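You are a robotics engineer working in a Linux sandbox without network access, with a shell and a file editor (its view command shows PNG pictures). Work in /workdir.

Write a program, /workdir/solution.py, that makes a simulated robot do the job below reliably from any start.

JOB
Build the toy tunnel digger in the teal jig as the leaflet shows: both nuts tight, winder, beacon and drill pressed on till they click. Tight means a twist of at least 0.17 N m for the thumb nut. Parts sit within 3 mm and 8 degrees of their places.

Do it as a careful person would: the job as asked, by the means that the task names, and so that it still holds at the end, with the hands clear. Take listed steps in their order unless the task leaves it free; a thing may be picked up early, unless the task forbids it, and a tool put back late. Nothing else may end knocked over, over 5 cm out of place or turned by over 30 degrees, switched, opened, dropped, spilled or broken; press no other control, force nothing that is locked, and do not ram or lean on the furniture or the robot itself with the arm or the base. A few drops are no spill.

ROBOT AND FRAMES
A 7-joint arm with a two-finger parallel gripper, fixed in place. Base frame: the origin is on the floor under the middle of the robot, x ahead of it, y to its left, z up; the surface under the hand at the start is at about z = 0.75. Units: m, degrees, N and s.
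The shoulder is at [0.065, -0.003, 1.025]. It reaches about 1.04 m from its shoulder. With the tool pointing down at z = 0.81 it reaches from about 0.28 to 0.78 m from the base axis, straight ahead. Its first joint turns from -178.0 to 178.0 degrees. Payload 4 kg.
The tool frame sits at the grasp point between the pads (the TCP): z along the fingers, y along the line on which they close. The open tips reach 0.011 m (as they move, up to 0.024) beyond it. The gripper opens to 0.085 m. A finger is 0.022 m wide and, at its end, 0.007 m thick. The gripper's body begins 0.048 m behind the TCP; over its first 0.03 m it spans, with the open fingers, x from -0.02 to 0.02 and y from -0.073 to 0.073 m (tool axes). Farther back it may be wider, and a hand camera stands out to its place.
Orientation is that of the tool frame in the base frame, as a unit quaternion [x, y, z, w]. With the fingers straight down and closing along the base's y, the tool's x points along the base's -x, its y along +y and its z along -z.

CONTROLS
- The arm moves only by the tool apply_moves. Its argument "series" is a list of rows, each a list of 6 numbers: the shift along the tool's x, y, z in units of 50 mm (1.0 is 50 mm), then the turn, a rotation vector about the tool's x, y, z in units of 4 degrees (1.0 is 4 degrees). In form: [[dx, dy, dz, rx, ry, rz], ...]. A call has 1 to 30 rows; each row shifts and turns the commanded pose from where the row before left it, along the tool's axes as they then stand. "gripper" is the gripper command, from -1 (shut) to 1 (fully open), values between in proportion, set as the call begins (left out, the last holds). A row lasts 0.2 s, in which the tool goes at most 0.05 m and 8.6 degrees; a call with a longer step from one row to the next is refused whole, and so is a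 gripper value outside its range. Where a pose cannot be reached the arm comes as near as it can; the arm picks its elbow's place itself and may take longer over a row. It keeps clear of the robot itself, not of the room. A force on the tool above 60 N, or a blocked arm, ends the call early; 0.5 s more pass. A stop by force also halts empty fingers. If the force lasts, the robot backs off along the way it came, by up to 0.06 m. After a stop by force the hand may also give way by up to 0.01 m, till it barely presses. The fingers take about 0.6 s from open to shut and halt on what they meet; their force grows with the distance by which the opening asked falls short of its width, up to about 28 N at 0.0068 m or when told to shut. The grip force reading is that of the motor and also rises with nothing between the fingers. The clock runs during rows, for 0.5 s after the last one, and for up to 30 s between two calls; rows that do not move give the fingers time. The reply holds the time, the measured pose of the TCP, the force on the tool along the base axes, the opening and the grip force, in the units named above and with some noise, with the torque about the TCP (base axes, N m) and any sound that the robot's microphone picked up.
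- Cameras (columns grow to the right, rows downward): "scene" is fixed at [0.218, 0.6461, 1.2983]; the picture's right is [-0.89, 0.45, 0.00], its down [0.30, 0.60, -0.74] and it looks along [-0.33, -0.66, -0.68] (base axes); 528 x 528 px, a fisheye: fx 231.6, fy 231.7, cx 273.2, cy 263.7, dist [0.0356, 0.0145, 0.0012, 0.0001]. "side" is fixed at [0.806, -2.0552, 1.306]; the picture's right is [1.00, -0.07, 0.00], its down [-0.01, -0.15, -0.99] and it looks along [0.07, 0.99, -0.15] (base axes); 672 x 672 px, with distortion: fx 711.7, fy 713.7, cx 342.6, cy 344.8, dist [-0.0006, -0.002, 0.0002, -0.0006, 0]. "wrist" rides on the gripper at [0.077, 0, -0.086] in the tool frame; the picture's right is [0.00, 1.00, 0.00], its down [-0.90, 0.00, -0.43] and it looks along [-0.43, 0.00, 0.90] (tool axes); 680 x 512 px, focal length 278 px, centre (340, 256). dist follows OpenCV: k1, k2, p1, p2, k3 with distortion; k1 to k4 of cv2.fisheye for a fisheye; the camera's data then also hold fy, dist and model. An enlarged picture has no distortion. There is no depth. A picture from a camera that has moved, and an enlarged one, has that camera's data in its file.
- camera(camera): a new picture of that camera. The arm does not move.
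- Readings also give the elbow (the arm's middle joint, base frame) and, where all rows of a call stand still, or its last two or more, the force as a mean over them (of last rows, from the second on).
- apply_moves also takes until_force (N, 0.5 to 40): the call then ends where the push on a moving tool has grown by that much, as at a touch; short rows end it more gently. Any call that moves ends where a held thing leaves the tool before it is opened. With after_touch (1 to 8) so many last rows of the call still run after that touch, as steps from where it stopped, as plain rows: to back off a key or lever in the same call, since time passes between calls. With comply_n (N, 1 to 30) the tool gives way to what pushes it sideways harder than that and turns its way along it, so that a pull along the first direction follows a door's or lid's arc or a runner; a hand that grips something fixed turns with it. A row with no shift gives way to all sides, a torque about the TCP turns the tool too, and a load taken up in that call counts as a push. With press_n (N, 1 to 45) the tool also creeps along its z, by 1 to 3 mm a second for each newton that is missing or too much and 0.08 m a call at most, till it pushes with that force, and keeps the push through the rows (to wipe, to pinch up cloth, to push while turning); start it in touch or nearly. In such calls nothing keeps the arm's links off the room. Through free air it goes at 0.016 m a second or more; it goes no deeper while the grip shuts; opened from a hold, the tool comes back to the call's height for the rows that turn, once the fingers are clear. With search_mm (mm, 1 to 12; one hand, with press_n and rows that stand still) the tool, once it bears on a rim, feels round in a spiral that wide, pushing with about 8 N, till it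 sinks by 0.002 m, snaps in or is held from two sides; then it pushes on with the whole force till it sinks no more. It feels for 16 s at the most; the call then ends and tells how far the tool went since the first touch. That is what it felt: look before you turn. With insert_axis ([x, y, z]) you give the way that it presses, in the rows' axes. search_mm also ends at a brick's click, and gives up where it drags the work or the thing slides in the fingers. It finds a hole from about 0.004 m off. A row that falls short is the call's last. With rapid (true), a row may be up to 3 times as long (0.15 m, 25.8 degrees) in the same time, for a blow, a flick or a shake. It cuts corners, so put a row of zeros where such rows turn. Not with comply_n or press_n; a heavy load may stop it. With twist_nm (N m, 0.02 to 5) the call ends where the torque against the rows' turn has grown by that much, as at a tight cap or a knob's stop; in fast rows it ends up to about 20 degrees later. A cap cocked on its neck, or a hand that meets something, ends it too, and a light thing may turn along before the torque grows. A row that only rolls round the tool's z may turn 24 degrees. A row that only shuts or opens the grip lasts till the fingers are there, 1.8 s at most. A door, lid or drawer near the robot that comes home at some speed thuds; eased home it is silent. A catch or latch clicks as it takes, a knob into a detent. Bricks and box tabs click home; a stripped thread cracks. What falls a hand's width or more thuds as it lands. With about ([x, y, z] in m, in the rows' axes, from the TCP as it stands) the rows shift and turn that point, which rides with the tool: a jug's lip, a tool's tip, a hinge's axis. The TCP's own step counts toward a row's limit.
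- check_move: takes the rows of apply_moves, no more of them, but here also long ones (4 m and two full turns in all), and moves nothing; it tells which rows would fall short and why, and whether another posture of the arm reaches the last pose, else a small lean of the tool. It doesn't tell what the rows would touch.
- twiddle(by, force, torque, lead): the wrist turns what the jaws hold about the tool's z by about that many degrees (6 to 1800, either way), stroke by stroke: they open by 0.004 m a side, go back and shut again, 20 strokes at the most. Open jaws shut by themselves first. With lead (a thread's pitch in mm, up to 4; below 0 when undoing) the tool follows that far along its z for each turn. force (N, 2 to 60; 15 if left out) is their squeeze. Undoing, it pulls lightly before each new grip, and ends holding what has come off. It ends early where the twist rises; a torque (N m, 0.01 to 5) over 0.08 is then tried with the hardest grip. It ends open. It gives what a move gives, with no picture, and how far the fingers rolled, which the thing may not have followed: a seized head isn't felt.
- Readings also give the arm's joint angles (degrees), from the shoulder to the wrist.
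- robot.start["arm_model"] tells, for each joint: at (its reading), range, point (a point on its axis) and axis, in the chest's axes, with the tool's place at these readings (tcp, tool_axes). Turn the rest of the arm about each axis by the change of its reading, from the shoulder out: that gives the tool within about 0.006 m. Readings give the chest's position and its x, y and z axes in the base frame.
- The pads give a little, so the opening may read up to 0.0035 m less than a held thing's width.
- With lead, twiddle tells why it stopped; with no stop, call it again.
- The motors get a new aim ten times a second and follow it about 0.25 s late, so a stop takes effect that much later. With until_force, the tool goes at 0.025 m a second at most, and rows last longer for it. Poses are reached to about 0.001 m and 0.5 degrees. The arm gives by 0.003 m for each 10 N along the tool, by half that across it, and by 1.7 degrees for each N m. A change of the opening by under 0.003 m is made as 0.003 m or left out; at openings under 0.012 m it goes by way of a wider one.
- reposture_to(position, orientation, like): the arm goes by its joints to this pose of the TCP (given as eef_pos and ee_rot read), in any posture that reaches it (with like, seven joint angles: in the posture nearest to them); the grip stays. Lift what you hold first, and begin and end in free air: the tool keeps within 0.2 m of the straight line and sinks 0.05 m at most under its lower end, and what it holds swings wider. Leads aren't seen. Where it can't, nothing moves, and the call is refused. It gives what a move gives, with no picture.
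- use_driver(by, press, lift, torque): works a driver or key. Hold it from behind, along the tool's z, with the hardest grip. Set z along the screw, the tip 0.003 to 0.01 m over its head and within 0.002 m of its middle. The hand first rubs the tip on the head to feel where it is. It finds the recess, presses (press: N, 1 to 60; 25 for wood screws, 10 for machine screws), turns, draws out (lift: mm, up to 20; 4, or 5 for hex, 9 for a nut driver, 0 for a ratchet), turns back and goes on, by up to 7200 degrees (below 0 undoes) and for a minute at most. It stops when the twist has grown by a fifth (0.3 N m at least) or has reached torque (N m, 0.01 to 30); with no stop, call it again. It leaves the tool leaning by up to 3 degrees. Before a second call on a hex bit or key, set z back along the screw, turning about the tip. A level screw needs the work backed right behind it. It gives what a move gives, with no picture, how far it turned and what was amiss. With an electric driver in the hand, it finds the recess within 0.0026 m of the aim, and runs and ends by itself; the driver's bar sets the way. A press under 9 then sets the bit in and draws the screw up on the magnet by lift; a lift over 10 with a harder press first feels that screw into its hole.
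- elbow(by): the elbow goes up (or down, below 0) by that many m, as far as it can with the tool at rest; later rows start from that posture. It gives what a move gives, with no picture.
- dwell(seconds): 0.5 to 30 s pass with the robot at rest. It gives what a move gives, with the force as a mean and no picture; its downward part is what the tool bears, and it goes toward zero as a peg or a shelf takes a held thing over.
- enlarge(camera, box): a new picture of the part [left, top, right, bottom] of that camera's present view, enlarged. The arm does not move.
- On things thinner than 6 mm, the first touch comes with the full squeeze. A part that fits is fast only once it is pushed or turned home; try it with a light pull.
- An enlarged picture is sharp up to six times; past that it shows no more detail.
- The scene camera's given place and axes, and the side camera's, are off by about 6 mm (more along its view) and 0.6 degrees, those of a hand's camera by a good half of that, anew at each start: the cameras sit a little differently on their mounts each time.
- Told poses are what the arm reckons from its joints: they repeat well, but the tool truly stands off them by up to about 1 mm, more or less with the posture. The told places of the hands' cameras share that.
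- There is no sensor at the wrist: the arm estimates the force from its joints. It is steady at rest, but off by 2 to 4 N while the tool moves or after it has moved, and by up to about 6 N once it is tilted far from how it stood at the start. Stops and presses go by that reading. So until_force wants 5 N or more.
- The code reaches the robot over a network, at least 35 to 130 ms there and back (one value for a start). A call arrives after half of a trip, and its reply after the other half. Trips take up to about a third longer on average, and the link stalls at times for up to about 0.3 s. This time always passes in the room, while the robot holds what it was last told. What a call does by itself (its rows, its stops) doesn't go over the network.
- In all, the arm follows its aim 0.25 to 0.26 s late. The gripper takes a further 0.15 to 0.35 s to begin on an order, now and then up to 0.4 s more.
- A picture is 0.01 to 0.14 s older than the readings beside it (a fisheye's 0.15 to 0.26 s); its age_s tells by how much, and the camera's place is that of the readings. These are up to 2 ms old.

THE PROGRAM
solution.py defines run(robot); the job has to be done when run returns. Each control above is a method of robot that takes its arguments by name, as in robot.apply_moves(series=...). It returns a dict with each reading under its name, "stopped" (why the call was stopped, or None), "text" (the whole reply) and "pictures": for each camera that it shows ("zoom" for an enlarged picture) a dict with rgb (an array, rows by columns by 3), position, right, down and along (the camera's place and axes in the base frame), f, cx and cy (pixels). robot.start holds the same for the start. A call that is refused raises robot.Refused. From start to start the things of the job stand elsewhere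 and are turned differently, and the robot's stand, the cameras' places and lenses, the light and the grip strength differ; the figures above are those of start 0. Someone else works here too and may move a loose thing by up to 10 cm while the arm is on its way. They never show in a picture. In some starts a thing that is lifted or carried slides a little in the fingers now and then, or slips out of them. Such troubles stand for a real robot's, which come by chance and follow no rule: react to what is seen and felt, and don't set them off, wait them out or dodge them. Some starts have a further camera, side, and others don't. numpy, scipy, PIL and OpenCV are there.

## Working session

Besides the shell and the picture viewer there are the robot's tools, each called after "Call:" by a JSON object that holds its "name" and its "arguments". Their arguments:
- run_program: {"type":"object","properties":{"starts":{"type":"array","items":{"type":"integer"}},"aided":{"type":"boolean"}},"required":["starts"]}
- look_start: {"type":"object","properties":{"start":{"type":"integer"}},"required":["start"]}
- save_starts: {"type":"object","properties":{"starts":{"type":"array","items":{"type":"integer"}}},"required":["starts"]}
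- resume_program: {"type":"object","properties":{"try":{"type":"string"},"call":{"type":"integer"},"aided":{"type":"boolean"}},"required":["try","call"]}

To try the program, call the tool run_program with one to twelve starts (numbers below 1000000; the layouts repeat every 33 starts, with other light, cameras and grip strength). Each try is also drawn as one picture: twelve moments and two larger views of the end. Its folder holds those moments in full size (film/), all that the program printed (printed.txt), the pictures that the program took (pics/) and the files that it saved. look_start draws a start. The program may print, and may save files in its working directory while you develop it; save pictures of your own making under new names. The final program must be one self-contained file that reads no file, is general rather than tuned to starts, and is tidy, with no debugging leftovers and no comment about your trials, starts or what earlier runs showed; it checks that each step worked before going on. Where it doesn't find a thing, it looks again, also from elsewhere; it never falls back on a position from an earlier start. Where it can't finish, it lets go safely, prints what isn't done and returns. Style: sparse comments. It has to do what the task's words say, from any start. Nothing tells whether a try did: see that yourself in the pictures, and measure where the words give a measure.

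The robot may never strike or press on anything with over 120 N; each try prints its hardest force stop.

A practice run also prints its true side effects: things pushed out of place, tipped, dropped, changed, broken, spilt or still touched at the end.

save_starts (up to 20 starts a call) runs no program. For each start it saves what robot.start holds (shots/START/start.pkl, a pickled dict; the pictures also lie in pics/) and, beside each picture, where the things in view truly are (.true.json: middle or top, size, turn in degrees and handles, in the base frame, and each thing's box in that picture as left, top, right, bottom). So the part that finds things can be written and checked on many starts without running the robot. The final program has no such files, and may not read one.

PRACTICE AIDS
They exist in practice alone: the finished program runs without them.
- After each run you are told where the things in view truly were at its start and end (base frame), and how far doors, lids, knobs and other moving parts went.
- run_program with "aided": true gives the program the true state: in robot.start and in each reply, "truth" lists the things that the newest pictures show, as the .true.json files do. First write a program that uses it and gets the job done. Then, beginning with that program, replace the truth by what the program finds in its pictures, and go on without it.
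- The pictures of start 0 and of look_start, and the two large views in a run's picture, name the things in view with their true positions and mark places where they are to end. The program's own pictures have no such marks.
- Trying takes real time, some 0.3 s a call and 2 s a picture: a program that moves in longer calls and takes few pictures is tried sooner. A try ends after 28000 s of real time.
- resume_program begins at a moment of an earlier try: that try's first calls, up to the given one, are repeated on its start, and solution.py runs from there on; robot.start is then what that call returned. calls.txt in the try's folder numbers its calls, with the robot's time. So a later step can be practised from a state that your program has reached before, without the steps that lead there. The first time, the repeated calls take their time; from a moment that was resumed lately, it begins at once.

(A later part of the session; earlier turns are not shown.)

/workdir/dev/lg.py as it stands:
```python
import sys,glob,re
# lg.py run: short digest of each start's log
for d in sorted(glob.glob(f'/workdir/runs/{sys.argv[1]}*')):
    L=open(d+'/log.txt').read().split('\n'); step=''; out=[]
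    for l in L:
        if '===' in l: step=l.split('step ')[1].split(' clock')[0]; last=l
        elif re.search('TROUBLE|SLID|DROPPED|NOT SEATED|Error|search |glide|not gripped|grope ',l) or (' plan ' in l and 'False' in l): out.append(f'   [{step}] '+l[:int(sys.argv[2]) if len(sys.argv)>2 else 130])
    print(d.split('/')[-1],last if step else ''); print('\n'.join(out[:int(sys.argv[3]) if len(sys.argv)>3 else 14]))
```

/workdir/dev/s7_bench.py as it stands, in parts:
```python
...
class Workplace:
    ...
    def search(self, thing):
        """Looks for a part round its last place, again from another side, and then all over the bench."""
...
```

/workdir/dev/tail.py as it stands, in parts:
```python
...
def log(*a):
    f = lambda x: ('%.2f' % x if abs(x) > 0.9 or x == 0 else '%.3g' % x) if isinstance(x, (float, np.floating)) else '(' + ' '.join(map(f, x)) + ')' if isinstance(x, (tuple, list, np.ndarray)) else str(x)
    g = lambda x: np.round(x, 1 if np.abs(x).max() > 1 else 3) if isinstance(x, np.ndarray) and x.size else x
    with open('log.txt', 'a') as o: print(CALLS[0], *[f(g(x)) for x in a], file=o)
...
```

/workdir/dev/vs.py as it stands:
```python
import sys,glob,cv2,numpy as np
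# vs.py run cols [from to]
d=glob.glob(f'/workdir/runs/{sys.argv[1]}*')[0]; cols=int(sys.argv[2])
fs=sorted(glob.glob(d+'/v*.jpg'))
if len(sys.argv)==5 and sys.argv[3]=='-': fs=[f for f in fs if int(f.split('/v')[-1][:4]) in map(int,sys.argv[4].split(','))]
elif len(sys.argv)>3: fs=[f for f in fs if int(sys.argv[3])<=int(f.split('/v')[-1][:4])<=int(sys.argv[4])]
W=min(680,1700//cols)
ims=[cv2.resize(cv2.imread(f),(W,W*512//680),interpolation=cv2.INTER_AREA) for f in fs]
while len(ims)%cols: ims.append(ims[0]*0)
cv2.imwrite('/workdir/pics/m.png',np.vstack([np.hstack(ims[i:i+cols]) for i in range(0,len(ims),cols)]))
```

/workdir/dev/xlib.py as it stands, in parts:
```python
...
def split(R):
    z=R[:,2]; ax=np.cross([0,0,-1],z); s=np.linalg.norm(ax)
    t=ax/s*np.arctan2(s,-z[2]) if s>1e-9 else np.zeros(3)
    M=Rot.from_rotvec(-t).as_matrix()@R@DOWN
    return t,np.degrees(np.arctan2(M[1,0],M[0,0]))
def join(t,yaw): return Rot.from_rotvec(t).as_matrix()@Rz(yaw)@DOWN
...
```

Call:
{"name": "run_program", "arguments": {"starts": [0,7,16,3,26,2]}}

```text
start 0: the program ran to its end; ended at 940 s after 526 calls; force stops 0; side effects: none; picture: runs/021_start0/film.png
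truly, at the start (base frame, m): black chassis middle [0.268, 0.834, 0.784], turned -171.0 degrees; wheel axle middle [0.111, 0.724, 0.777], turned -54.0 degrees; wheel axle middle [0.158, 0.637, 0.777], turned -54.0 degrees; white motor middle [0.058, 0.65, 0.782], turned -49.0 degrees; red gear middle [0.231, 0.577, 0.761], turned 28.0 degrees; blue gear middle [0.271, 0.659, 0.761], turned 176.0 degrees; green shaft middle [0.217, 0.48, 0.772], turned 37.0 degrees; yellow shell middle [0.745, 0.424, 0.77], turned -151.0 degrees; exhaust pipe middle [0.39, 0.394, 0.773], turned 77.0 degrees; exhaust pipe middle [0.683, 0.204, 0.773], turned -155.0 degrees; red seat middle [0.538, 0.198, 0.765], turned -5.0 degrees; orange cab middle [0.594, 0.266, 0.774], turned 95.0 degrees; thumb nut middle [0.315, 0.374, 0.757], turned -78.0 degrees; thumb nut middle [0.336, 0.431, 0.757], turned 73.0 degrees; blue beacon middle [0.602, 0.17, 0.76], turned 70.0 degrees; silver winder middle [0.565, 0.473, 0.766], turned 68.0 degrees
truly, at the end (base frame, m): black chassis middle [0.398, 0.555, 0.812], turned -45.0 degrees; wheel axle middle [0.445, 0.509, 0.792], turned -44.0 degrees; wheel axle middle [0.352, 0.603, 0.792], turned -44.0 degrees; white motor middle [0.37, 0.583, 0.814], turned -44.0 degrees; red gear middle [0.398, 0.555, 0.809], turned 74.0 degrees; blue gear middle [0.422, 0.533, 0.809], turned -165.0 degrees; green shaft middle [0.459, 0.495, 0.816], turned -135.0 degrees; yellow shell middle [0.398, 0.555, 0.828], turned -45.0 degrees; exhaust pipe middle [0.39, 0.394, 0.773], turned 77.0 degrees; exhaust pipe middle [0.683, 0.204, 0.773], turned -155.0 degrees; red seat middle [0.436, 0.516, 0.849], turned -45.0 degrees; orange cab middle [0.437, 0.516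, 0.858], turned 136.0 degrees; thumb nut middle [0.34, 0.613, 0.841], turned -113.0 degrees; thumb nut middle [0.398, 0.555, 0.841], turned 129.0 degrees; blue beacon middle [0.342, 0.437, 0.76], turned 115.0 degrees; silver winder middle [0.37, 0.583, 0.851], turned 134.0 degrees
^^^^^^^^^^^^^
  File "solution.py", line 1610, in persist
    raise Lost(reason)
<run_path>.Lost: no grip on the beacon

start 7: the program ran to its end; ended at 877 s after 518 calls; force stops 0; side effects: none; picture: runs/021_start7/film.png
truly, at the start (base frame, m): black chassis middle [0.273, 0.74, 0.784], turned -49.0 degrees; wheel axle middle [0.155, 0.71, 0.777], turned -54.0 degrees; wheel axle middle [0.226, 0.597, 0.777], turned -18.0 degrees; white motor middle [0.109, 0.602, 0.782], turned -165.0 degrees; red gear middle [0.152, 0.531, 0.761], turned -1.0 degrees; blue gear middle [0.381, 0.451, 0.761], turned 35.0 degrees; green shaft middle [0.285, 0.443, 0.772], turned 7.0 degrees; yellow shell middle [0.773, 0.338, 0.77], turned 50.0 degrees; exhaust pipe middle [0.525, 0.527, 0.773], turned 56.0 degrees; exhaust pipe middle [0.335, 0.37, 0.773], turned 59.0 degrees; red seat middle [0.436, 0.238, 0.765], turned 39.0 degrees; orange cab middle [0.735, 0.113, 0.774], turned 1.0 degrees; thumb nut middle [0.484, 0.271, 0.757], turned -28.0 degrees; thumb nut middle [0.434, 0.311, 0.757], turned -106.0 degrees; blue beacon middle [0.631, 0.167, 0.76], turned 42.0 degrees; silver winder middle [0.629, 0.356, 0.766], turned -119.0 degrees
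truly, at the end (base frame, m): black chassis middle [0.435, 0.519, 0.812], turned -44.0 degrees; wheel axle middle [0.483, 0.474, 0.792], turned -44.0 degrees; wheel axle middle [0.387, 0.565, 0.792], turned -44.0 degrees; white motor middle [0.406, 0.548, 0.814], turned -44.0 degrees; red gear middle [0.435, 0.52, 0.809], turned 35.0 degrees; blue gear middle [0.458, 0.496, 0.809], turned 68.0 degrees; green shaft middle [0.497, 0.459, 0.816], turned 46.0 degrees; yellow shell middle [0.435, 0.519, 0.828], turned -44.0 degrees; exhaust pipe middle [0.414, 0.383, 0.773], turned 56.0 degrees; exhaust pipe middle [0.335, 0.37, 0.773], turned 59.0 degrees; red seat middle [0.476, 0.48, 0.849], turned -44.0 degrees; orange cab middle [0.476, 0.481, 0.858], turned 46.0 degrees; thumb nut middle [0.376, 0.576, 0.841], turned -23.0 degrees; thumb nut middle [0.435, 0.519, 0.841], turned -44.0 degrees; blue beacon middle [0.631, 0.167, 0.76], turned 42.0 degrees; silver winder middle [0.406, 0.548, 0.851], turned -44.0 degrees
^^^^^^^^^^^^^
  File "solution.py", line 1610, in persist
    raise Lost(reason)
<run_path>.Lost: no grip on the beacon

start 16: the program ran to its end; ended at 924 s after 536 calls; force stops 0; side effects: none; picture: runs/021_start16/film.png
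truly, at the start (base frame, m): black chassis middle [0.847, 0.34, 0.784], turned 167.0 degrees; wheel axle middle [0.649, 0.377, 0.777], turned -113.0 degrees; wheel axle middle [0.659, 0.246, 0.777], turned -83.0 degrees; white motor middle [0.533, 0.405, 0.782], turned -101.0 degrees; red gear middle [0.534, 0.321, 0.761], turned -110.0 degrees; blue gear middle [0.546, 0.231, 0.761], turned 163.0 degrees; green shaft middle [0.553, 0.112, 0.772], turned 9.0 degrees; yellow shell middle [0.824, -0.298, 0.77], turned 120.0 degrees; exhaust pipe middle [0.576, -0.219, 0.773], turned -85.0 degrees; exhaust pipe middle [0.727, -0.31, 0.773], turned 106.0 degrees; red seat middle [0.684, -0.343, 0.765], turned -78.0 degrees; orange cab middle [0.563, -0.071, 0.774], turned 115.0 degrees; thumb nut middle [0.643, -0.066, 0.757], turned 141.0 degrees; thumb nut middle [0.614, 0.025, 0.757], turned -87.0 degrees; blue beacon middle [0.539, -0.232, 0.76], turned -161.0 degrees; silver winder middle [0.638, -0.287, 0.766], turned 88.0 degrees
truly, at the end (base frame, m): black chassis middle [0.724, 0.061, 0.812], turned -90.0 degrees; wheel axle middle [0.725, -0.006, 0.792], turned -90.0 degrees; wheel axle middle [0.724, 0.126, 0.792], turned -90.0 degrees; white motor middle [0.724, 0.101, 0.814], turned -90.0 degrees; red gear middle [0.725, 0.06, 0.809], turned -73.0 degrees; blue gear middle [0.725, 0.028, 0.809], turned 98.0 degrees; green shaft middle [0.725, -0.025, 0.816], turned 0.0 degrees; yellow shell middle [0.725, 0.06, 0.828], turned -90.0 degrees; exhaust pipe middle [0.576, -0.219, 0.773], turned -85.0 degrees; exhaust pipe middle [0.727, -0.31, 0.773], turned 106.0 degrees; red seat middle [0.725, 0.004, 0.849], turned -90.0 degrees; orange cab middle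 [0.725, 0.004, 0.858], turned 90.0 degrees; thumb nut middle [0.724, 0.143, 0.841], turned -147.0 degrees; thumb nut middle [0.724, 0.061, 0.841], turned -107.0 degrees; blue beacon middle [0.539, -0.232, 0.76], turned -161.0 degrees; silver winder middle [0.724, 0.101, 0.851], turned -88.0 degrees
^^^^^^^^^^^^^
  File "solution.py", line 1610, in persist
    raise Lost(reason)
<run_path>.Lost: no grip on the beacon

start 3: the program ran to its end; ended at 926 s after 530 calls; force stops 0; side effects: none; picture: runs/021_start3/film.png
truly, at the start (base frame, m): black chassis middle [0.222, 0.78, 0.784], turned 127.0 degrees; wheel axle middle [0.077, 0.744, 0.777], turned -51.0 degrees; wheel axle middle [0.109, 0.619, 0.777], turned -50.0 degrees; white motor middle [-0.013, 0.713, 0.782], turned 151.0 degrees; red gear middle [0.031, 0.667, 0.761], turned -100.0 degrees; blue gear middle [0.209, 0.602, 0.761], turned 37.0 degrees; green shaft middle [0.203, 0.491, 0.772], turned 58.0 degrees; yellow shell middle [0.704, 0.271, 0.77], turned -54.0 degrees; exhaust pipe middle [0.486, 0.571, 0.773], turned 105.0 degrees; exhaust pipe middle [0.618, 0.391, 0.773], turned 172.0 degrees; red seat middle [0.28, 0.506, 0.765], turned 61.0 degrees; orange cab middle [0.597, 0.171, 0.774], turned -37.0 degrees; thumb nut middle [0.409, 0.431, 0.757], turned 57.0 degrees; thumb nut middle [0.336, 0.352, 0.757], turned 138.0 degrees; blue beacon middle [0.416, 0.261, 0.76], turned 124.0 degrees; silver winder middle [0.507, 0.5, 0.766], turned 86.0 degrees
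truly, at the end (base frame, m): black chassis middle [0.364, 0.591, 0.812], turned -44.0 degrees; wheel axle middle [0.412, 0.545, 0.792], turned -43.0 degrees; wheel axle middle [0.316, 0.636, 0.792], turned -43.0 degrees; white motor middle [0.335, 0.618, 0.814], turned 136.0 degrees; red gear middle [0.364, 0.59, 0.809], turned -87.0 degrees; blue gear middle [0.388, 0.567, 0.809], turned 69.0 degrees; green shaft middle [0.427, 0.53, 0.816], turned 46.0 degrees; yellow shell middle [0.364, 0.591, 0.828], turned -44.0 degrees; exhaust pipe middle [0.486, 0.571, 0.773], turned 105.0 degrees; exhaust pipe middle [0.618, 0.391, 0.773], turned 172.0 degrees; red seat middle [0.405, 0.552, 0.849], turned -44.0 degrees; orange cab middle [0.405, 0.553, 0.858], turned -44.0 degrees; thumb nut middle [0.364, 0.591, 0.841], turned -176.0 degrees; thumb nut middle [0.305, 0.647, 0.841], turned 120.0 degrees; blue beacon middle [0.416, 0.261, 0.76], turned 124.0 degrees; silver winder middle [0.335, 0.618, 0.851], turned 137.0 degrees
^^^^^^^^^^^^^
  File "solution.py", line 1610, in persist
    raise Lost(reason)
<run_path>.Lost: no grip on the beacon

start 26: the program ran to its end; ended at 899 s after 513 calls; force stops 0; side effects: none; picture: runs/021_start26/film.png
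truly, at the start (base frame, m): black chassis middle [0.179, 0.66, 0.784], turned -48.0 degrees; wheel axle middle [0.031, 0.62, 0.777], turned -60.0 degrees; wheel axle middle [0.146, 0.55, 0.777], turned -66.0 degrees; white motor middle [0.054, 0.483, 0.782], turned -172.0 degrees; red gear middle [0.164, 0.351, 0.761], turned 180.0 degrees; blue gear middle [0.101, 0.431, 0.761], turned -12.0 degrees; green shaft middle [0.203, 0.42, 0.772], turned 28.0 degrees; yellow shell middle [0.668, 0.306, 0.77], turned 147.0 degrees; exhaust pipe middle [0.501, 0.367, 0.773], turned -51.0 degrees; exhaust pipe middle [0.241, 0.351, 0.773], turned 30.0 degrees; red seat middle [0.286, 0.391, 0.765], turned -152.0 degrees; orange cab middle [0.56, 0.097, 0.774], turned 81.0 degrees; thumb nut middle [0.337, 0.362, 0.757], turned 2.0 degrees; thumb nut middle [0.318, 0.217, 0.757], turned 47.0 degrees; blue beacon middle [0.424, 0.373, 0.76], turned -139.0 degrees; silver winder middle [0.355, 0.318, 0.766], turned -142.0 degrees
truly, at the end (base frame, m): black chassis middle [0.328, 0.484, 0.812], turned -46.0 degrees; wheel axle middle [0.375, 0.437, 0.792], turned -45.0 degrees; wheel axle middle [0.281, 0.531, 0.792], turned -45.0 degrees; white motor middle [0.301, 0.513, 0.814], turned -46.0 degrees; red gear middle [0.329, 0.484, 0.809], turned -128.0 degrees; blue gear middle [0.352, 0.461, 0.809], turned -9.0 degrees; green shaft middle [0.388, 0.424, 0.816], turned 45.0 degrees; yellow shell middle [0.328, 0.484, 0.828], turned -45.0 degrees; exhaust pipe middle [0.501, 0.367, 0.773], turned -51.0 degrees; exhaust pipe middle [0.241, 0.351, 0.773], turned 30.0 degrees; red seat middle [0.367, 0.445, 0.849], turned -45.0 degrees; orange cab middle [0.12, 0.52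, 0.774], turned 165.0 degrees; thumb nut middle [0.328, 0.484, 0.841], turned 53.0 degrees; thumb nut middle [0.271, 0.543, 0.841], turned -37.0 degrees; blue beacon middle [0.424, 0.373, 0.76], turned -139.0 degrees; silver winder middle [0.301, 0.513, 0.851], turned -47.0 degrees
^^^^^^^^^^^^^^^^
  File "solution.py", line 1610, in persist
    raise Lost(reason)
<run_path>.Lost: no grip on the cab

start 2: the program ran to its end; ended at 889 s after 517 calls; force stops 0; side effects: none; picture: runs/021_start2/film.png
truly, at the start (base frame, m): black chassis middle [0.4, 0.719, 0.784], turned -154.0 degrees; wheel axle middle [0.2, 0.59, 0.777], turned -46.0 degrees; wheel axle middle [0.293, 0.559, 0.777], turned -58.0 degrees; white motor middle [0.122, 0.508, 0.782], turned -100.0 degrees; red gear middle [0.303, 0.457, 0.761], turned 37.0 degrees; blue gear middle [0.414, 0.314, 0.761], turned -68.0 degrees; green shaft middle [0.317, 0.314, 0.772], turned 64.0 degrees; yellow shell middle [0.679, 0.267, 0.77], turned -41.0 degrees; exhaust pipe middle [0.589, 0.068, 0.773], turned -176.0 degrees; exhaust pipe middle [0.463, 0.211, 0.773], turned -103.0 degrees; red seat middle [0.715, -0.027, 0.765], turned 91.0 degrees; orange cab middle [0.543, 0.118, 0.774], turned 167.0 degrees; thumb nut middle [0.45, 0.269, 0.757], turned 161.0 degrees; thumb nut middle [0.686, 0.1, 0.757], turned 63.0 degrees; blue beacon middle [0.735, 0.041, 0.76], turned 32.0 degrees; silver winder middle [0.779, 0.076, 0.766], turned -75.0 degrees
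truly, at the end (base frame, m): black chassis middle [0.47, 0.414, 0.812], turned -44.0 degrees; wheel axle middle [0.518, 0.368, 0.792], turned 137.0 degrees; wheel axle middle [0.421, 0.46, 0.792], turned -44.0 degrees; white motor middle [0.442, 0.442, 0.814], turned -44.0 degrees; red gear middle [0.47, 0.414, 0.809], turned -47.0 degrees; blue gear middle [0.495, 0.391, 0.809], turned -137.0 degrees; green shaft middle [0.532, 0.354, 0.816], turned 46.0 degrees; yellow shell middle [0.471, 0.414, 0.828], turned -44.0 degrees; exhaust pipe middle [0.589, 0.068, 0.773], turned -176.0 degrees; exhaust pipe middle [0.463, 0.211, 0.773], turned -103.0 degrees; red seat middle [0.715, -0.027, 0.765], turned 91.0 degrees; orange cab middle [0.543, 0.118, 0.774], turned 167.0 degrees; thumb nut middle [0.47, 0.414, 0.841], turned -130.0 degrees; thumb nut middle [0.411, 0.471, 0.841], turned 73.0 degrees; blue beacon middle [0.735, 0.041, 0.76], turned 32.0 degrees; silver winder middle [0.429, 0.278, 0.756], turned -135.0 degrees
^^^^^^^^
  File "solution.py", line 1610, in persist
    raise Lost(reason)
<run_path>.Lost: the winder was not gripped
```

```bash
cd /workdir/dev && python lg.py 021 150 12; grep -h mount ../runs/021*/log.txt | cut -c1-170
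```

```text
021_start0 470 === step 13 beacon clock 845.80 real 990.93
   [0 chassis] 24 plan chassis 10.14 3.40 0.91 0.872 False tilt 36.00 roll 44.73
   [3 motor] 108 SLID
   [9 nut] 311   grope 
   [11 seat] 448   grope stopped in row 2: it sank and bears again, or is held from two sides; 
   [13 beacon] 481 TROUBLE the beacon has slid too far in the fingers
   [13 beacon] 488 TROUBLE no grip on the beacon
   [13 beacon] 490 search beacon 0 ((0.63 (0.673 0.97 -0.446)) (0.31 (6.65 -8.62 9.13)) (0.31 (6.76 -8.57 9.14)))
   [13 beacon] 495 TROUBLE no grip on the beacon
   [13 beacon] 497 search beacon 0 ((0.63 (0.0777 -0.185 -0.416)) (0.32 (5.41 -10.20 9.16)) (0.32 (5.41 -10.20 9.16)))
   [13 beacon] 502 TROUBLE no grip on the beacon
   [13 beacon] 504 search beacon 0 ((0.59 (-0.0515 -0.0554 -0.348)) (0.31 (6.06 -9.67 9.17)) (0.31 (5.48 -10.06 9.23)))
   [13 beacon] 508 TROUBLE no grip on the beacon
021_start16 493 === step 13 beacon clock 859.50 real 1070.40
   [3 motor] 109   grope stopped in row 2: it sank and bears again, or is held from two sides; 
   [7 shell] 183 SLID
   [7 shell] 187   grope stopped in row 2: it sank and bears again, or is held from two sides; 
   [7 shell] 191 NOT SEATED
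   [8 nut] 306 NOT SEATED
   [9 nut] 415 NOT SEATED
   [10 winder] 435   grope stopped in row 2: it sank and bears again, or is held from two sides; 
   [10 winder] 441 NOT SEATED
   [12 cab] 482   grope 
   [13 beacon] 493 TROUBLE no grip on the beacon
   [13 beacon] 495 search beacon 0 ((0.64 (1.69 5.06 -0.287)) (0.32 (-9.11 1.15 9.35)) (0.31 (3.38 16.35 9.38)))
   [13 beacon] 499 TROUBLE no grip on the beacon
021_start2 409 === step 10 winder clock 710.00 real 840.09
   [10 winder] 418 glide stopped stopped in row 1: the held thing left the tool; the commanded pose is now the measured one (0.497 30.82) (7.30 59.10 4.70 54.00 -7.4
   [10 winder] 418 TROUBLE the arm was stopped on its way
   [10 winder] 418 DROPPED winder (0.449 -0.023 0.065) ()
   [10 winder] 420 search winder 0 ((0.66 (-110.21 -203.78 9.43)) (0.39 (45.03 179.03 9.44)) (0.37 (4.37 -5.58 0.0701)))
   [10 winder] 426 search winder 70 ((0.35 (4.00 -5.01 0.0374)) (0.35 (3.99 -5.00 0.0458)) (0.23 (2.06 -6.99 -0.087)))
   [10 winder] 439 glide stopped stopped in row 7: the held thing left the tool; the commanded pose is now the measured one (0.348 21.51) (15.80 47.20 -1.00 74.90 -0
   [10 winder] 439 TROUBLE the arm was stopped on its way
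   [10 winder] 439 DROPPED winder (0.303 -0.018 0.091) ()
   [10 winder] 441 search winder 0 ((0.42 (40.60 -48.29 8.87)) (0.42 (40.60 -48.29 8.87)) (0.38 (40.38 -46.43 9.25)))
   [10 winder] 445 plan winder 13.32 1.29 0.185 0.412 False tilt 9.30 roll -11.86
   [10 winder] 462 plan winder 10.03 2.53 1.89 1.17 False tilt 43.30 roll -148.08
   [10 winder] 470 not gripped (0.000546 0.488) 0.00
021_start26 456 === step 12 cab clock 802.30 real 922.46
   [2 axle] 75 SLID
   [2 axle] 76 TROUBLE the axle has slid too far in the fingers
   [7 shell] 186 SLID
   [11 seat] 452   grope stopped in row 2: it sank and bears again, or is held from two sides; 
   [11 seat] 456 NOT SEATED
   [12 cab] 469 TROUBLE the cab has slid too far in the fingers
   [12 cab] 476 TROUBLE no grip on the cab
   [12 cab] 478 search cab 0 ((0.46 (0.97 0.152 -1.06)) (0.46 (0.97 0.152 -1.06)) (0.31 (2.22 -1.81 -0.134)))
   [12 cab] 482 TROUBLE no grip on the cab
   [12 cab] 484 search cab 0 ((0.47 (-0.405 -0.155 -1.25)) (0.47 (-0.405 -0.155 -1.25)) (0.31 (0.641 -1.82 -0.209)))
   [12 cab] 488 TROUBLE no grip on the cab
   [12 cab] 490 search cab 0 ((0.45 (-0.647 0.0759 -1.08)) (0.45 (-0.647 0.0759 -1.08)) (0.3 (0.648 -1.91 -0.0675)))
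021_start3 485 === step 13 beacon clock 856.10 real 1037.25
   [0 chassis] 25 plan chassis 7.58 0.9 0.98 0.678 False tilt 36.00 roll -98.74
   [1 axle] 70 SLID
   [1 axle] 71 TROUBLE the axle has slid too far in the fingers
   [3 motor] 124 SLID
   [12 cab] 478 SLID
   [13 beacon] 485 TROUBLE no grip on the beacon
   [13 beacon] 487 search beacon 0 ((0.61 (-1.30 0.869 -0.799)) (0.32 (-0.161 -10.51 8.84)) (0.32 (-1.03 -10.53 8.83)))
   [13 beacon] 491 TROUBLE no grip on the beacon
   [13 beacon] 493 search beacon 0 ((0.65 (-0.27 -0.227 -0.755)) (0.33 (2.29 -11.32 8.84)) (0.32 (-6.68 -9.64 8.83)))
   [13 beacon] 497 TROUBLE no grip on the beacon
   [13 beacon] 499 search beacon 0 ((0.62 (-0.221 0.0737 -0.769)) (0.32 (1.75 -11.12 8.87)) (0.31 (-1.33 -11.20 8.81)))
   [13 beacon] 504 TROUBLE no grip on the beacon
021_start7 476 === step 13 beacon clock 812.60 real 954.08
   [3 motor] 108   grope stopped in row 2: it sank and bears again, or is held from two sides; 
   [12 cab] 453 search cab 0 ((0.5 (17.25 -52.51 -0.398)) (0.5 (17.27 -52.37 -0.466)) (0.32 (19.24 -54.19 -0.0325)))
   [12 cab] 472   grope stopped in row 2: it sank and bears again, or is held from two sides; 
   [13 beacon] 476 TROUBLE no grip on the beacon
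   [13 beacon] 478 search beacon 0 ((0.64 (-1.18 0.567 -0.251)) (0.3 (-9.62 7.92 9.30)) (0.3 (-9.62 7.92 9.30)))
   [13 beacon] 482 TROUBLE no grip on the beacon
   [13 beacon] 484 search beacon 0 ((0.64 (0.592 -0.0401 -0.234)) (0.3 (-7.91 7.36 9.32)) (0.3 (-9.02 5.65 9.24)))
   [13 beacon] 488 TROUBLE no grip on the beacon
   [13 beacon] 490 search beacon 0 ((0.64 (0.646 -0.319 -0.274)) (0.32 (-1.17 -11.61 9.24)) (0.31 (-6.98 7.97 9.27)))
   [13 beacon] 494 TROUBLE no grip on the beacon
   [13 beacon] 496 search beacon 0 ((0.66 (0.307 -0.112 -0.224)) (0.31 (-7.95 7.48 9.28)) (0.31 (-7.95 7.48 9.28)))
   [13 beacon] 500 TROUBLE no grip on the beacon
24 mount (4.10 2.30 -4.80) (-0.432 -0.209 -0.148) (0.73 0.67 0.75 0.57) jig (0.399 0.555 0.75) -44.97
26 mount (-1.90 1.40 -3.40) (0.1 0.00 -1.40) (0.53 0.5 0.8 0.68) jig (0.726 0.06 0.75) -88.49
28 mount (1.70 -0.2 -4.60) (0.346 0.111 0.025) (0.77 0.7 0.64 0.59) jig (0.47 0.413 0.75) -44.99
29 mount (1.00 -1.90 0.1) (0.147 0.216 0.043) (0.77 0.65 0.78 0.65) jig (0.328 0.484 0.75) -45.25
25 mount (-0.4 2.80 -3.50) (0.145 0.237 0.28) (0.71 0.65 0.7 0.72) jig (0.364 0.59 0.75) -44.73
25 mount (9.40 -0.1 -10.00) (-0.025 0.485 -0.314) (0.78 0.57 0.51 0.63) jig (0.436 0.52 0.75) -44.56
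```

```bash
cd /workdir/runs && grep -h -B2 -A3 "SLID" 021*/log.txt | grep -E "hold|SLID|support|insert" | cut -c1-175 | head -40; python ../dev/vs.py 021_start26 3 - 75,186,456 && cp ../pics/m.png ../pics/m2.png && python ../dev/vs.py 021_start3 3 - 70,124,478 && python -c "
import cv2,numpy as np
cv2.imwrite('/workdir/pics/m.png',np.vstack([cv2.imread('/workdir/pics/m2.png'),cv2.imread('/workdir/pics/m.png')]))"
```

```text
108 hold 0.646 (-0.367 -0.368 -0.04) (-0.00 1.10 0.1) slid 0.803 (1.30 -0.3 -1.60) (-0.04 -0.112 0.03) w 31.90
108 SLID
108 support chassis 0.622 723 (-0.00 0.00 0.00) -0.000198 tilt 0.256 posture (0.7 78.30 73.00 0.2)
111 insert (-0.252 0.698 0.74) force (-0.7 -0.8 4.00) ()
183 hold 0.255 (-0.856 0.496 -0.016) (0.143 -0.556 -0.793) slid 0.459 (0.209 0.723 -0.99) (0.00 1.60 -0.6) w 56.20
183 SLID
183 support chassis 0.102 168 (-0.016 -0.174 0.00) 0.127 tilt 35.92 posture (0.7 86.80 -71.80 34.90)
186 insert (0.00 0.8 15.50) force (1.50 -0.8 0.7) ()
75 hold 0.404 (0.08 -0.377 0.002) (-1.10 0.4 0.6) slid 0.539 (-2.20 -0.2 -2.10) (-0.5 4.40 0.9) w 14.00
75 SLID
75 support chassis 0.68 709 (0.011 0.004 0.00) 0.00328 tilt 0.362 posture (0.5 58.00 79.60 0.2)
79 hold 0.618 (-0.113 -0.014 -0.006) (-0.216 -0.244 0.004) slid 0.61 (1.80 0.1 -0.5) (-0.00 -2.50 0.1) w 14.00
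186 hold 0.453 (-0.264 -0.152 -0.034) (0.5 -1.80 0.3) slid 0.738 (1.10 -0.2 -2.10) (0.646 0.075 0.206) w 56.00
186 SLID
186 support chassis 0.00 0 (-0.00 0.00 0.00) -1.31e-10 tilt 0.162 posture (0.6 63.30 73.80 0.1)
188 hold 0.67 (-0.182 -0.186 0.131) (0.033 0.104 -0.041) slid 0.7 (-0.2 -0.184 0.473) (-0.035 0.013 -0.043) w 56.00
70 hold 0.389 (-0.302 -0.151 -0.004) (-0.296 -0.072 0.259) slid 0.481 (-2.30 0.2 -3.00) (0.7 4.40 0.7) w 14.00
70 SLID
70 support chassis 0.564 872 (0.004 0.012 0.00) 0.000622 tilt 0.256 posture (0.7 78.70 66.40 0.1)
73 hold 0.598 (-0.051 0.211 -0.007) (-0.064 -0.122 -0.158) slid 0.598 (0.355 0.426 -0.249) (0.15 -0.514 -0.036) w 14.00
124 hold 0.587 (0.23 -0.365 0.021) (0.228 -0.065 -0.521) slid 0.847 (-0.3 -0.4 2.10) (0.246 -0.337 -0.155) w 32.10
124 SLID
124 support chassis 0.547 462 (0.006 -0.00 0.00) 0.000133 tilt 11.77 posture (0.7 73.30 78.00 11.80)
127 insert (0.00 0.2 1.20) force (0.5 -2.10 3.90) ()
478 hold 0.474 (-0.424 0.401 -0.017) (-0.2 1.10 0.1) slid 0.684 (0.6 0.5 -2.00) (0.06 0.419 0.013) w 44.00
478 SLID
478 support shell 0.6 402 (-0.289 -0.079 0.219) 0.267 tilt 0.115 posture (0.7 79.90 -11.80 0.1)
481 insert (-0.152 0.746 0.428) force (0.8 0.3 3.50) ()
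```

View /workdir/pics/m.png

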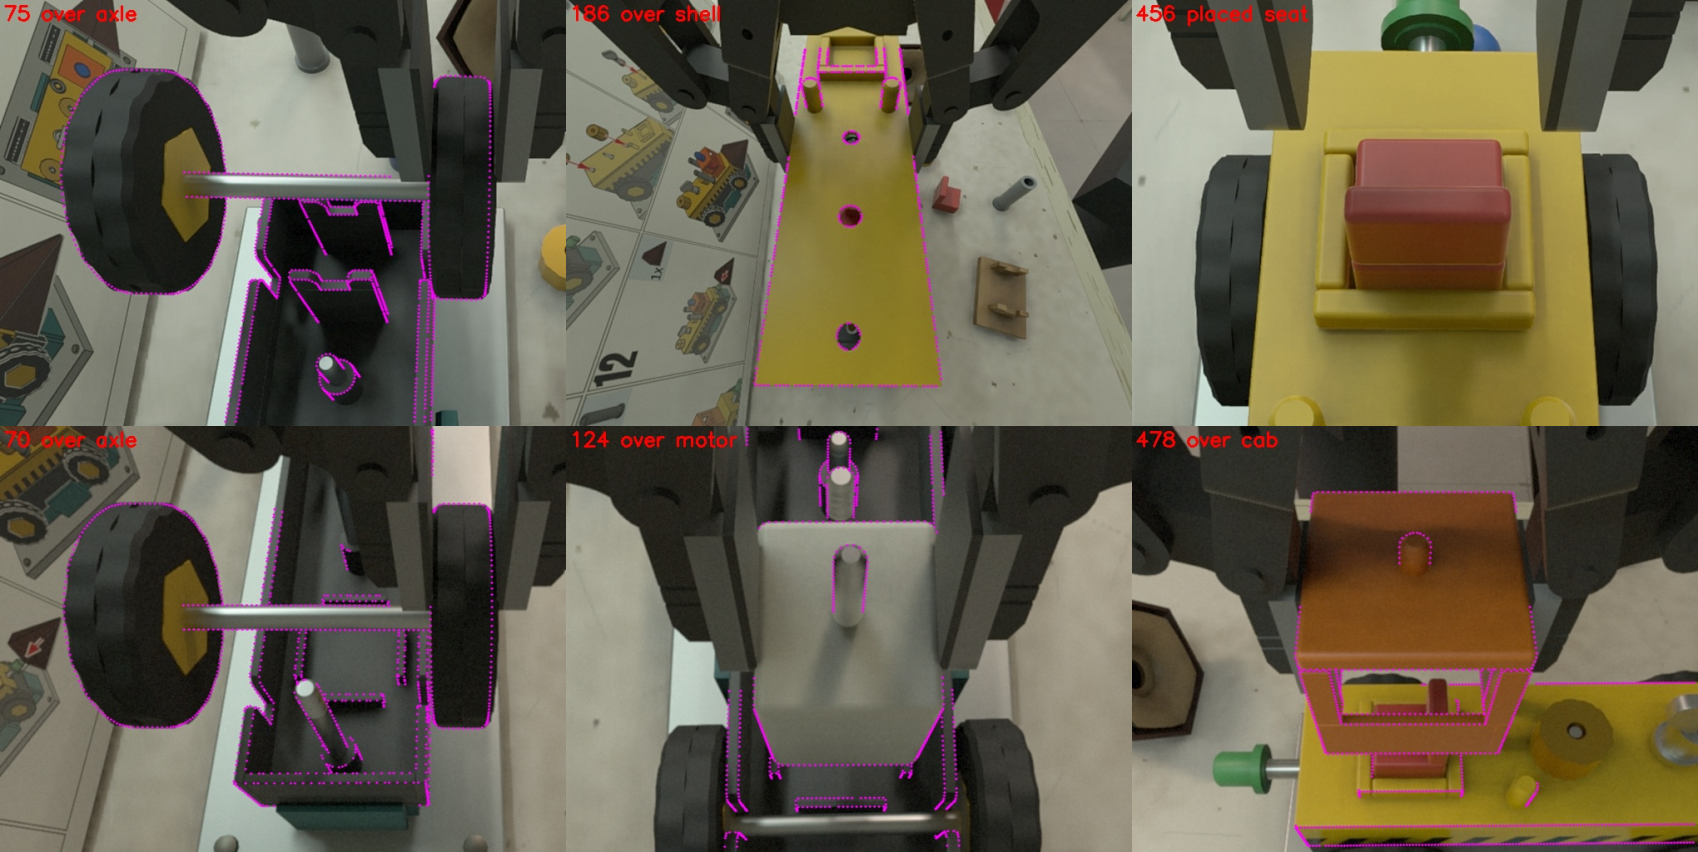

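```bash
cd /workdir/dev && cat > st.py <<'EOF'
import sys,glob,re,numpy as np
rows={}
ds=sorted(glob.glob(f'/workdir/runs/{sys.argv[1]}*'))
for d in ds:
    step=None
    for l in open(d+'/log.txt'):
        if '===' in l: step=l.split('step ')[1].split(' clock')[0]
        m=re.search(sys.argv[2],l)
        if m and step: rows.setdefault(step,{}).setdefault(d,[float(x) for x in m.groups()])
print(' '*13,*[d.split('start')[-1].ljust(5*len(next(iter(next(iter(rows.values())).values())))+1) for d in ds])
for s,r in rows.items():
    n=len(next(iter(r.values())))
    print(s.ljust(12),*[('|'+''.join('%5.1f'%x for x in r[d])) if d in r else '|'+' '*5*n for d in ds])
EOF
python st.py 021 'slid \S+ \((\S+) \S+ (\S+)\) \(\S+ (\S+) '; python st.py 021 'insert \((\S+) (\S+) (\S+)\)'; sed -n '/step 10/,$p' ../runs/021_start2/log.txt | cut -c1-150 | head -40
```

```text
              0                16               2                26               3                7               
0 chassis    |  0.3 -0.1 -0.0 | -1.1  0.5 -0.1 |  0.8 -0.1 -0.1 | -0.2 -0.5  0.3 | -0.7 -0.1  0.1 | -0.3 -0.4 -0.0
1 axle       | -1.8 -2.6  3.8 | -1.1 -1.0  2.0 | -1.8 -1.6  4.0 | -1.5 -1.5  2.3 | -2.3 -3.0  4.4 | -1.1 -1.8  2.9
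2 axle       | -3.4 -0.9  5.5 |  0.2 -1.2  0.0 | -4.0 -2.6  6.8 | -2.2 -2.1  4.4 | -2.5 -1.6  5.1 | -1.0 -1.1  2.1
3 motor      |  1.3 -1.6 -0.1 |  1.8 -0.9 -0.0 |  1.0 -0.6  0.2 |  0.3 -0.6  0.3 | -0.3  2.1 -0.3 |  0.3 -1.3  0.1
4 red gear   |  0.9 -1.6 -0.5 |  0.6 -1.4  0.2 |  1.0 -1.8 -0.0 |  0.9 -2.1  0.3 |  1.2 -1.8 -0.1 |  0.9 -1.6  0.2
5 blue gear  |  1.2 -2.0 -0.7 |  0.2 -0.5  0.2 |  1.9 -1.7 -0.1 |  1.3 -2.0 -0.4 |  0.6 -1.9 -0.4 |  1.0 -1.7 -0.1
6 shaft      |  0.3 -0.1  0.4 |  0.0 -0.1 -0.1 |  0.6 -1.2 -0.5 |  0.4 -0.8  0.2 | -0.7 -0.0 -0.1 | -1.3  1.0  0.1
7 shell      |  1.1 -0.5 -0.2 |  0.2 -1.0  1.6 |  0.1 -0.3 -0.0 |  1.1 -2.1  0.1 |  0.1 -0.8  0.2 | -0.4 -1.4  0.0
8 nut        |  0.8 -1.3 -0.5 |  0.5 -1.4  0.1 |  0.9 -0.8 -0.1 |  0.9 -1.7 -0.3 | -0.1 -1.4  0.3 |  0.1 -0.7  0.3
9 nut        |  0.2 -0.4 -0.3 |  0.2 -0.9 -0.5 |  0.1 -0.9 -0.3 |  0.2 -0.8  0.0 | -0.3 -0.6  0.2 |  0.3 -1.2  0.1
10 winder    | -1.1  2.4  0.5 | -1.1  2.5  0.1 | -0.6  1.0  3.3 | -1.8  2.1  2.0 | -0.3 -0.4 -0.7 | -1.7  2.2  0.5
11 seat      | -4.6  2.9  8.6 |  2.5  6.0-19.6 |                | -4.4  0.4 10.5 |  1.0  0.3 -0.2 | -6.2  2.9  8.4
12 cab       | -0.0 -0.9  0.5 |  0.1 -1.0  0.2 |                |  0.7 -1.4  0.7 |  0.6 -2.0  0.4 |  0.3 -1.0  0.5
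13 beacon    | -4.5  2.2  8.5 |                |                |                |                |               
              0                16               2                26               3                7               
0 chassis    | -0.7 -0.1 -0.2 |  0.2  0.4  1.5 | -0.1  0.8  0.8 | -0.5  0.5 -0.0 |  0.1  0.4 -0.2 | -0.2 -0.4  0.2
1 axle       |  0.3  1.4 -0.7 |  0.6  0.1  0.2 |  0.2 -0.2  0.3 | -0.2 -0.0 -0.1 |  0.5 -0.6  0.2 |  0.6  0.2  0.0
2 axle       | -0.1 -0.1  0.4 | -0.3  3.3 42.2 | -0.3  0.1 -0.4 | -0.1  0.1  0.4 | -0.0  0.5  0.1 | -0.3  0.2  0.3
3 motor      | -0.3  0.7  0.7 | -0.3  0.2  6.8 |  0.4  0.9  0.6 |  0.2  0.3  0.2 |  0.0  0.2  1.2 |  0.3  0.9  6.8
4 red gear   |  0.4  0.3 -0.2 |  1.2 -0.1 -0.2 | -0.9 -0.4  0.3 |  0.9 -0.2 -0.2 |  0.4  0.4 -0.0 |  1.1  0.1 -0.3
5 blue gear  |  0.3  0.0 -0.2 |  0.3  0.5  0.8 |  0.3  0.3 -0.3 |  0.6  0.1 -0.7 |  0.2 -0.1  0.3 |  0.7  0.1  0.2
6 shaft      | -0.5 -0.0 -0.0 |  0.5  0.0  0.1 |  0.0  0.4 -0.2 | -0.2 -0.3 -0.6 |  0.1  0.8  0.1 | -0.1  0.5 -0.2
7 shell      | -0.2  0.2  0.4 |  0.0  0.8 15.5 |  0.5  0.2  0.8 | -0.1  0.9  0.6 | -0.3  0.3  0.7 |  0.1  0.1 -0.8
8 nut        |  0.9 -0.2  5.9 | -0.6 -0.1  5.5 |  0.4  0.0  6.2 | -0.2 -0.8  5.2 |  0.5 -0.1  5.3 | -0.6 -0.1  6.0
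9 nut        | -0.2  0.1 11.6 | -1.7  1.1  5.6 | -0.1  0.2  5.9 |  0.2  0.3  6.5 | -0.2 -0.1  5.9 | -0.2 -0.1  5.7
10 winder    | -0.2  0.4  1.7 |  0.1  0.1 12.3 |                |  0.2  0.5  1.8 | -0.3  0.8  1.6 | -0.2  0.1  1.8
11 seat      |  0.9  0.5  5.2 |  0.5  0.6  1.0 |                | -0.2  0.5  3.6 | -0.5  0.2  0.3 | -0.0  0.5 -0.0
12 cab       | -0.3 -0.0 -0.7 |  0.1  0.2  4.1 |                |                | -0.2  0.7  0.4 |  0.6  0.4  4.6
409 === step 10 winder clock 710.00 real 840.09
409 plan winder 3.97 1.30 0.227 0.444 True tilt 12.00 roll 10.80
412 inspect winder (0.79 0.22) 188 moved (0.221 -0.187 -0.00) 0.0657
418 glide stopped stopped in row 1: the held thing left the tool; the commanded pose is now the measured one (0.497 30.82) (7.30 59.10 4.70 54.00 -7.4
418 TROUBLE the arm was stopped on its way
418 DROPPED winder (0.449 -0.023 0.065) ()
420 search winder 0 ((0.66 (-110.21 -203.78 9.43)) (0.39 (45.03 179.03 9.44)) (0.37 (4.37 -5.58 0.0701)))
424 study winder 2 (0.22 0.21 0.18 0.16 0.15 0.14) 0.00
426 search winder 70 ((0.35 (4.00 -5.01 0.0374)) (0.35 (3.99 -5.00 0.0458)) (0.23 (2.06 -6.99 -0.087)))
430 study winder 2 (0.55 0.55 0.55 0.08 0.07 0.07) 0.00
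430 plan winder 3.97 1.30 0.227 0.444 True tilt 12.00 roll 10.94
433 inspect winder (0.8 0.24) 188 moved (-0.313 0.084 0.00) 0.0395
439 glide stopped stopped in row 7: the held thing left the tool; the commanded pose is now the measured one (0.348 21.51) (15.80 47.20 -1.00 74.90 -0
439 TROUBLE the arm was stopped on its way
439 DROPPED winder (0.303 -0.018 0.091) ()
441 search winder 0 ((0.42 (40.60 -48.29 8.87)) (0.42 (40.60 -48.29 8.87)) (0.38 (40.38 -46.43 9.25)))
445 study winder 2 (0.39 0.39 0.26 0.13 0.13 0.12) 99.30
445 plan winder 13.32 1.29 0.185 0.412 False tilt 9.30 roll -11.86
448 inspect winder (0.49 0.1 0.13 0.09) 199 moved (-0.063 -0.042 -0.00) 0.067
457 hold 0.711 (0.136 -0.188 0.015) (-1.50 2.90 -0.3) slid 0.755 (-0.6 -0.4 1.00) (-2.40 3.30 -0.6) w 30.00
462 plan winder 10.03 2.53 1.89 1.17 False tilt 43.30 roll -148.08
466 inspect winder (0.55 0.11 0.14 0.11) 206 moved (-0.852 0.147 -0.00) 0.29
470 not gripped (0.000546 0.488) 0.00
472 TROUBLE the winder was not gripped
472 plan winder 10.03 2.53 1.89 1.17 False tilt 43.30 roll -148.07
475 inspect winder (0.57 0.11 0.1 0.08) 206 moved (0.037 0.071 0.00) 0.448
479 not gripped (0.00067 0.227) 0.00
481 TROUBLE the winder was not gripped
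481 plan winder 10.04 2.53 1.90 1.17 False tilt 43.30 roll -148.17
484 inspect winder (0.57 0.1 0.1 0.09) 206 moved (0.012 -0.043 0.00) 0.156
488 not gripped (0.000306 0.441) 0.00
490 TROUBLE the winder was not gripped
490 plan winder 10.04 2.53 1.90 1.17 False tilt 43.30 roll -148.21
493 inspect winder (0.57 0.12 0.1 0.12) 206 moved (0.068 0.107 0.00) 0.0259
497 not gripped (0.000345 0.271) 0.00
499 TROUBLE the winder was not gripped
499 plan winder 10.04 2.53 1.90 1.17 False tilt 43.30 roll -148.20
502 inspect winder (0.58 0.11 0.11 0.08) 206 moved (-0.015 0.019 0.00) 0.0361
506 not gripped (0.000764 0.251) 0.00
508 TROUBLE the winder was not gripped
```

```bash
cd /workdir/dev && python vs.py 021_start2 4 410 480
```

```text
(no output)
```

View /workdir/pics/m.png

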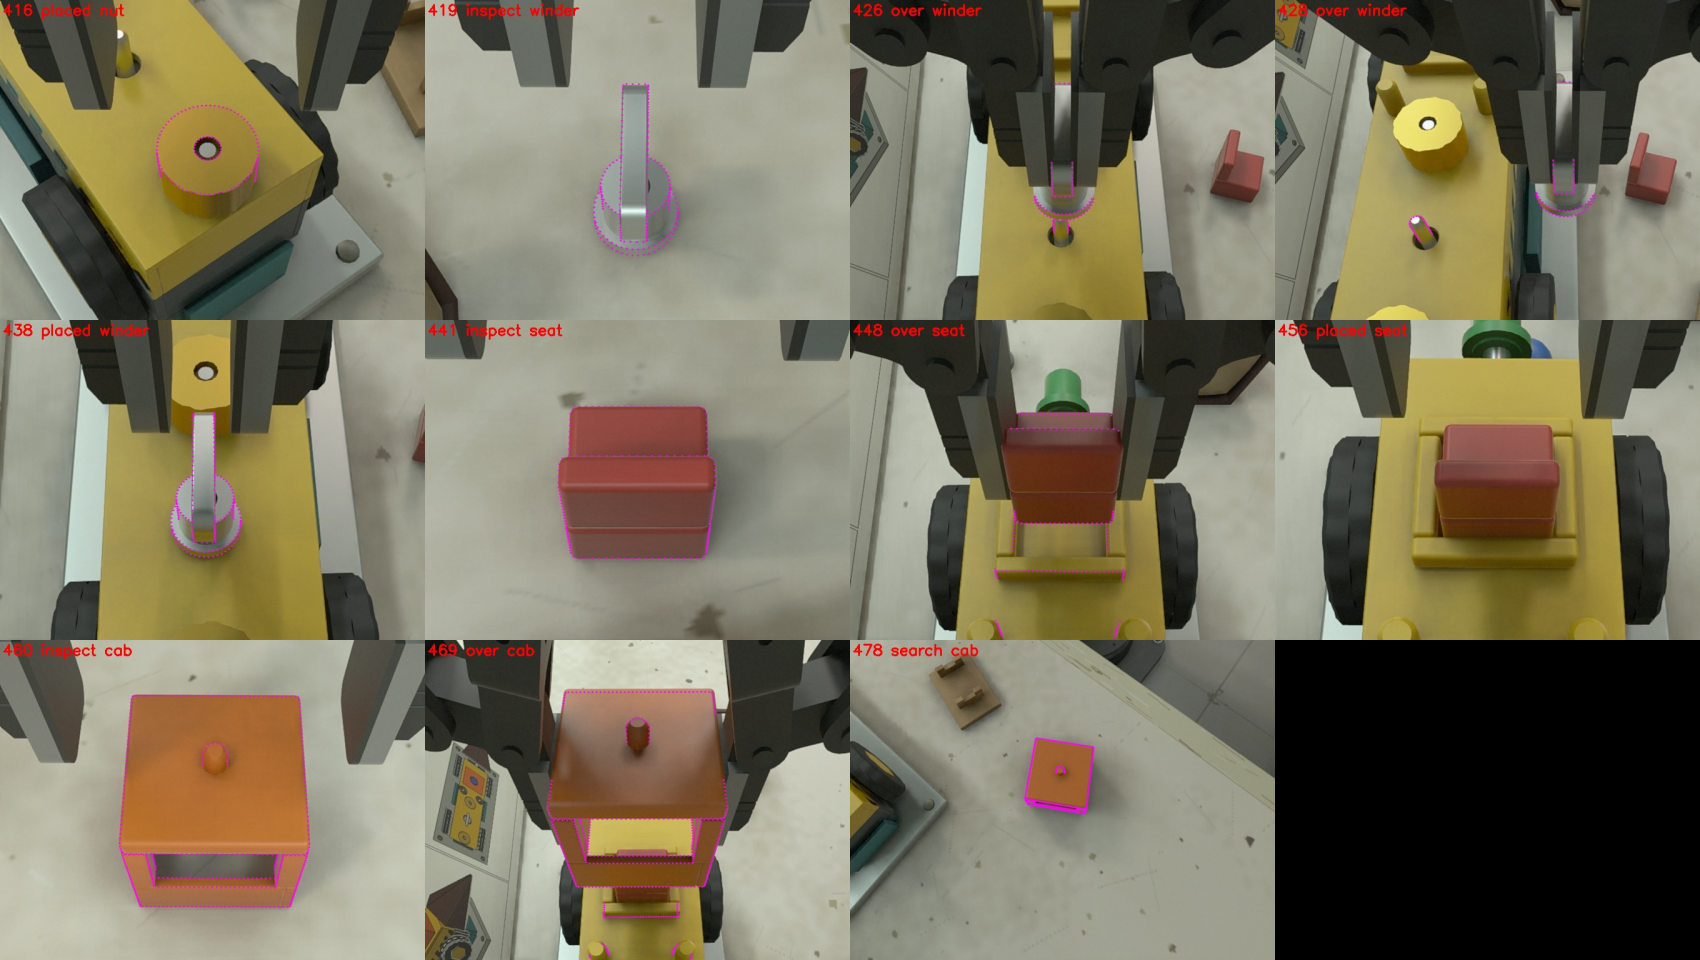

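```bash
cd /workdir/dev && sed -i "s#runs/{sys.argv\[1\]}\*')\[0\]#runs/{sys.argv[1]}')[0]#" vs.py && python vs.py 021_start2 4 419 467; grep -h "support motor\|support chassis 0.[0-4]" ../runs/021*/log.txt | cut -c1-80; grep -h "42.20" ../runs/021_start16/log.txt
```

```text
178 support chassis 0.00 0 (-0.00 0.00 0.00) -1.36e-07 tilt 23.75 posture (0.6 7
180 support chassis 0.424 441 (-0.002 -0.001 0.00) -0.00196 tilt 23.79 posture (
198 support chassis 0.461 11 (-0.142 -0.038 0.00) -0.000591 tilt 0.162 posture (
418 support motor 0.177 16 (-0.259 0.028 0.001) -0.00418 tilt 0.00 posture (0.7 
420 support motor 0.21 26 (-0.44 -0.034 0.003) -0.000105 tilt 0.362 posture (0.6
164 support chassis 0.24 49 (-0.93 -0.248 0.00) -0.0704 tilt 0.256 posture (0.7 
183 support chassis 0.102 168 (-0.016 -0.174 0.00) 0.127 tilt 35.92 posture (0.7
201 support chassis 0.245 128 (-0.401 -0.533 0.00) 0.373 tilt 0.229 posture (0.7
316 support chassis 0.369 62 (0.421 -0.653 0.00) -0.0321 tilt 0.324 posture (0.7
428 support motor 0.0941 12 (0.125 -0.016 0.001) 0.000305 tilt 0.324 posture (0.
430 support motor 0.0248 27 (0.248 -0.013 0.003) 0.000298 tilt 0.81 posture (0.7
167 support chassis 0.00 0 (0.00 0.00 0.00) 1.66e-08 tilt 0.256 posture (0.6 66.
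186 support chassis 0.00 0 (-0.00 0.00 0.00) -1.31e-10 tilt 0.162 posture (0.6 6
206 support chassis 0.425 12 (-0.21 -0.021 0.00) 0.00138 tilt 0.413 posture (0.6
426 support motor 0.159 15 (-0.205 -0.055 0.035) 0.00154 tilt 0.256 posture (0.6
428 support motor 0.236 27 (-0.133 -0.118 0.106) -0.000255 tilt 0.802 posture (0
194 support chassis 0.00 0 (0.00 0.00 0.00) 2.55e-07 tilt 0.362 posture (0.7 79.
440 support motor 0.257 18 (-0.137 0.122 0.006) 0.00361 tilt 0.162 posture (0.7 
175 support chassis 0.00 0 (0.00 -0.00 0.00) -8.95e-09 tilt 23.81 posture (0.7 8
417 support motor 0.2 20 (-0.142 -0.486 0.002) -0.00105 tilt 0.115 posture (0.7 
420 support motor 0.233 26 (0.108 -0.588 0.007) 0.00567 tilt 0.473 posture (0.6 
81 insert (-0.3 3.30 42.20) force (-0.5 0.013 1.00) ()
```

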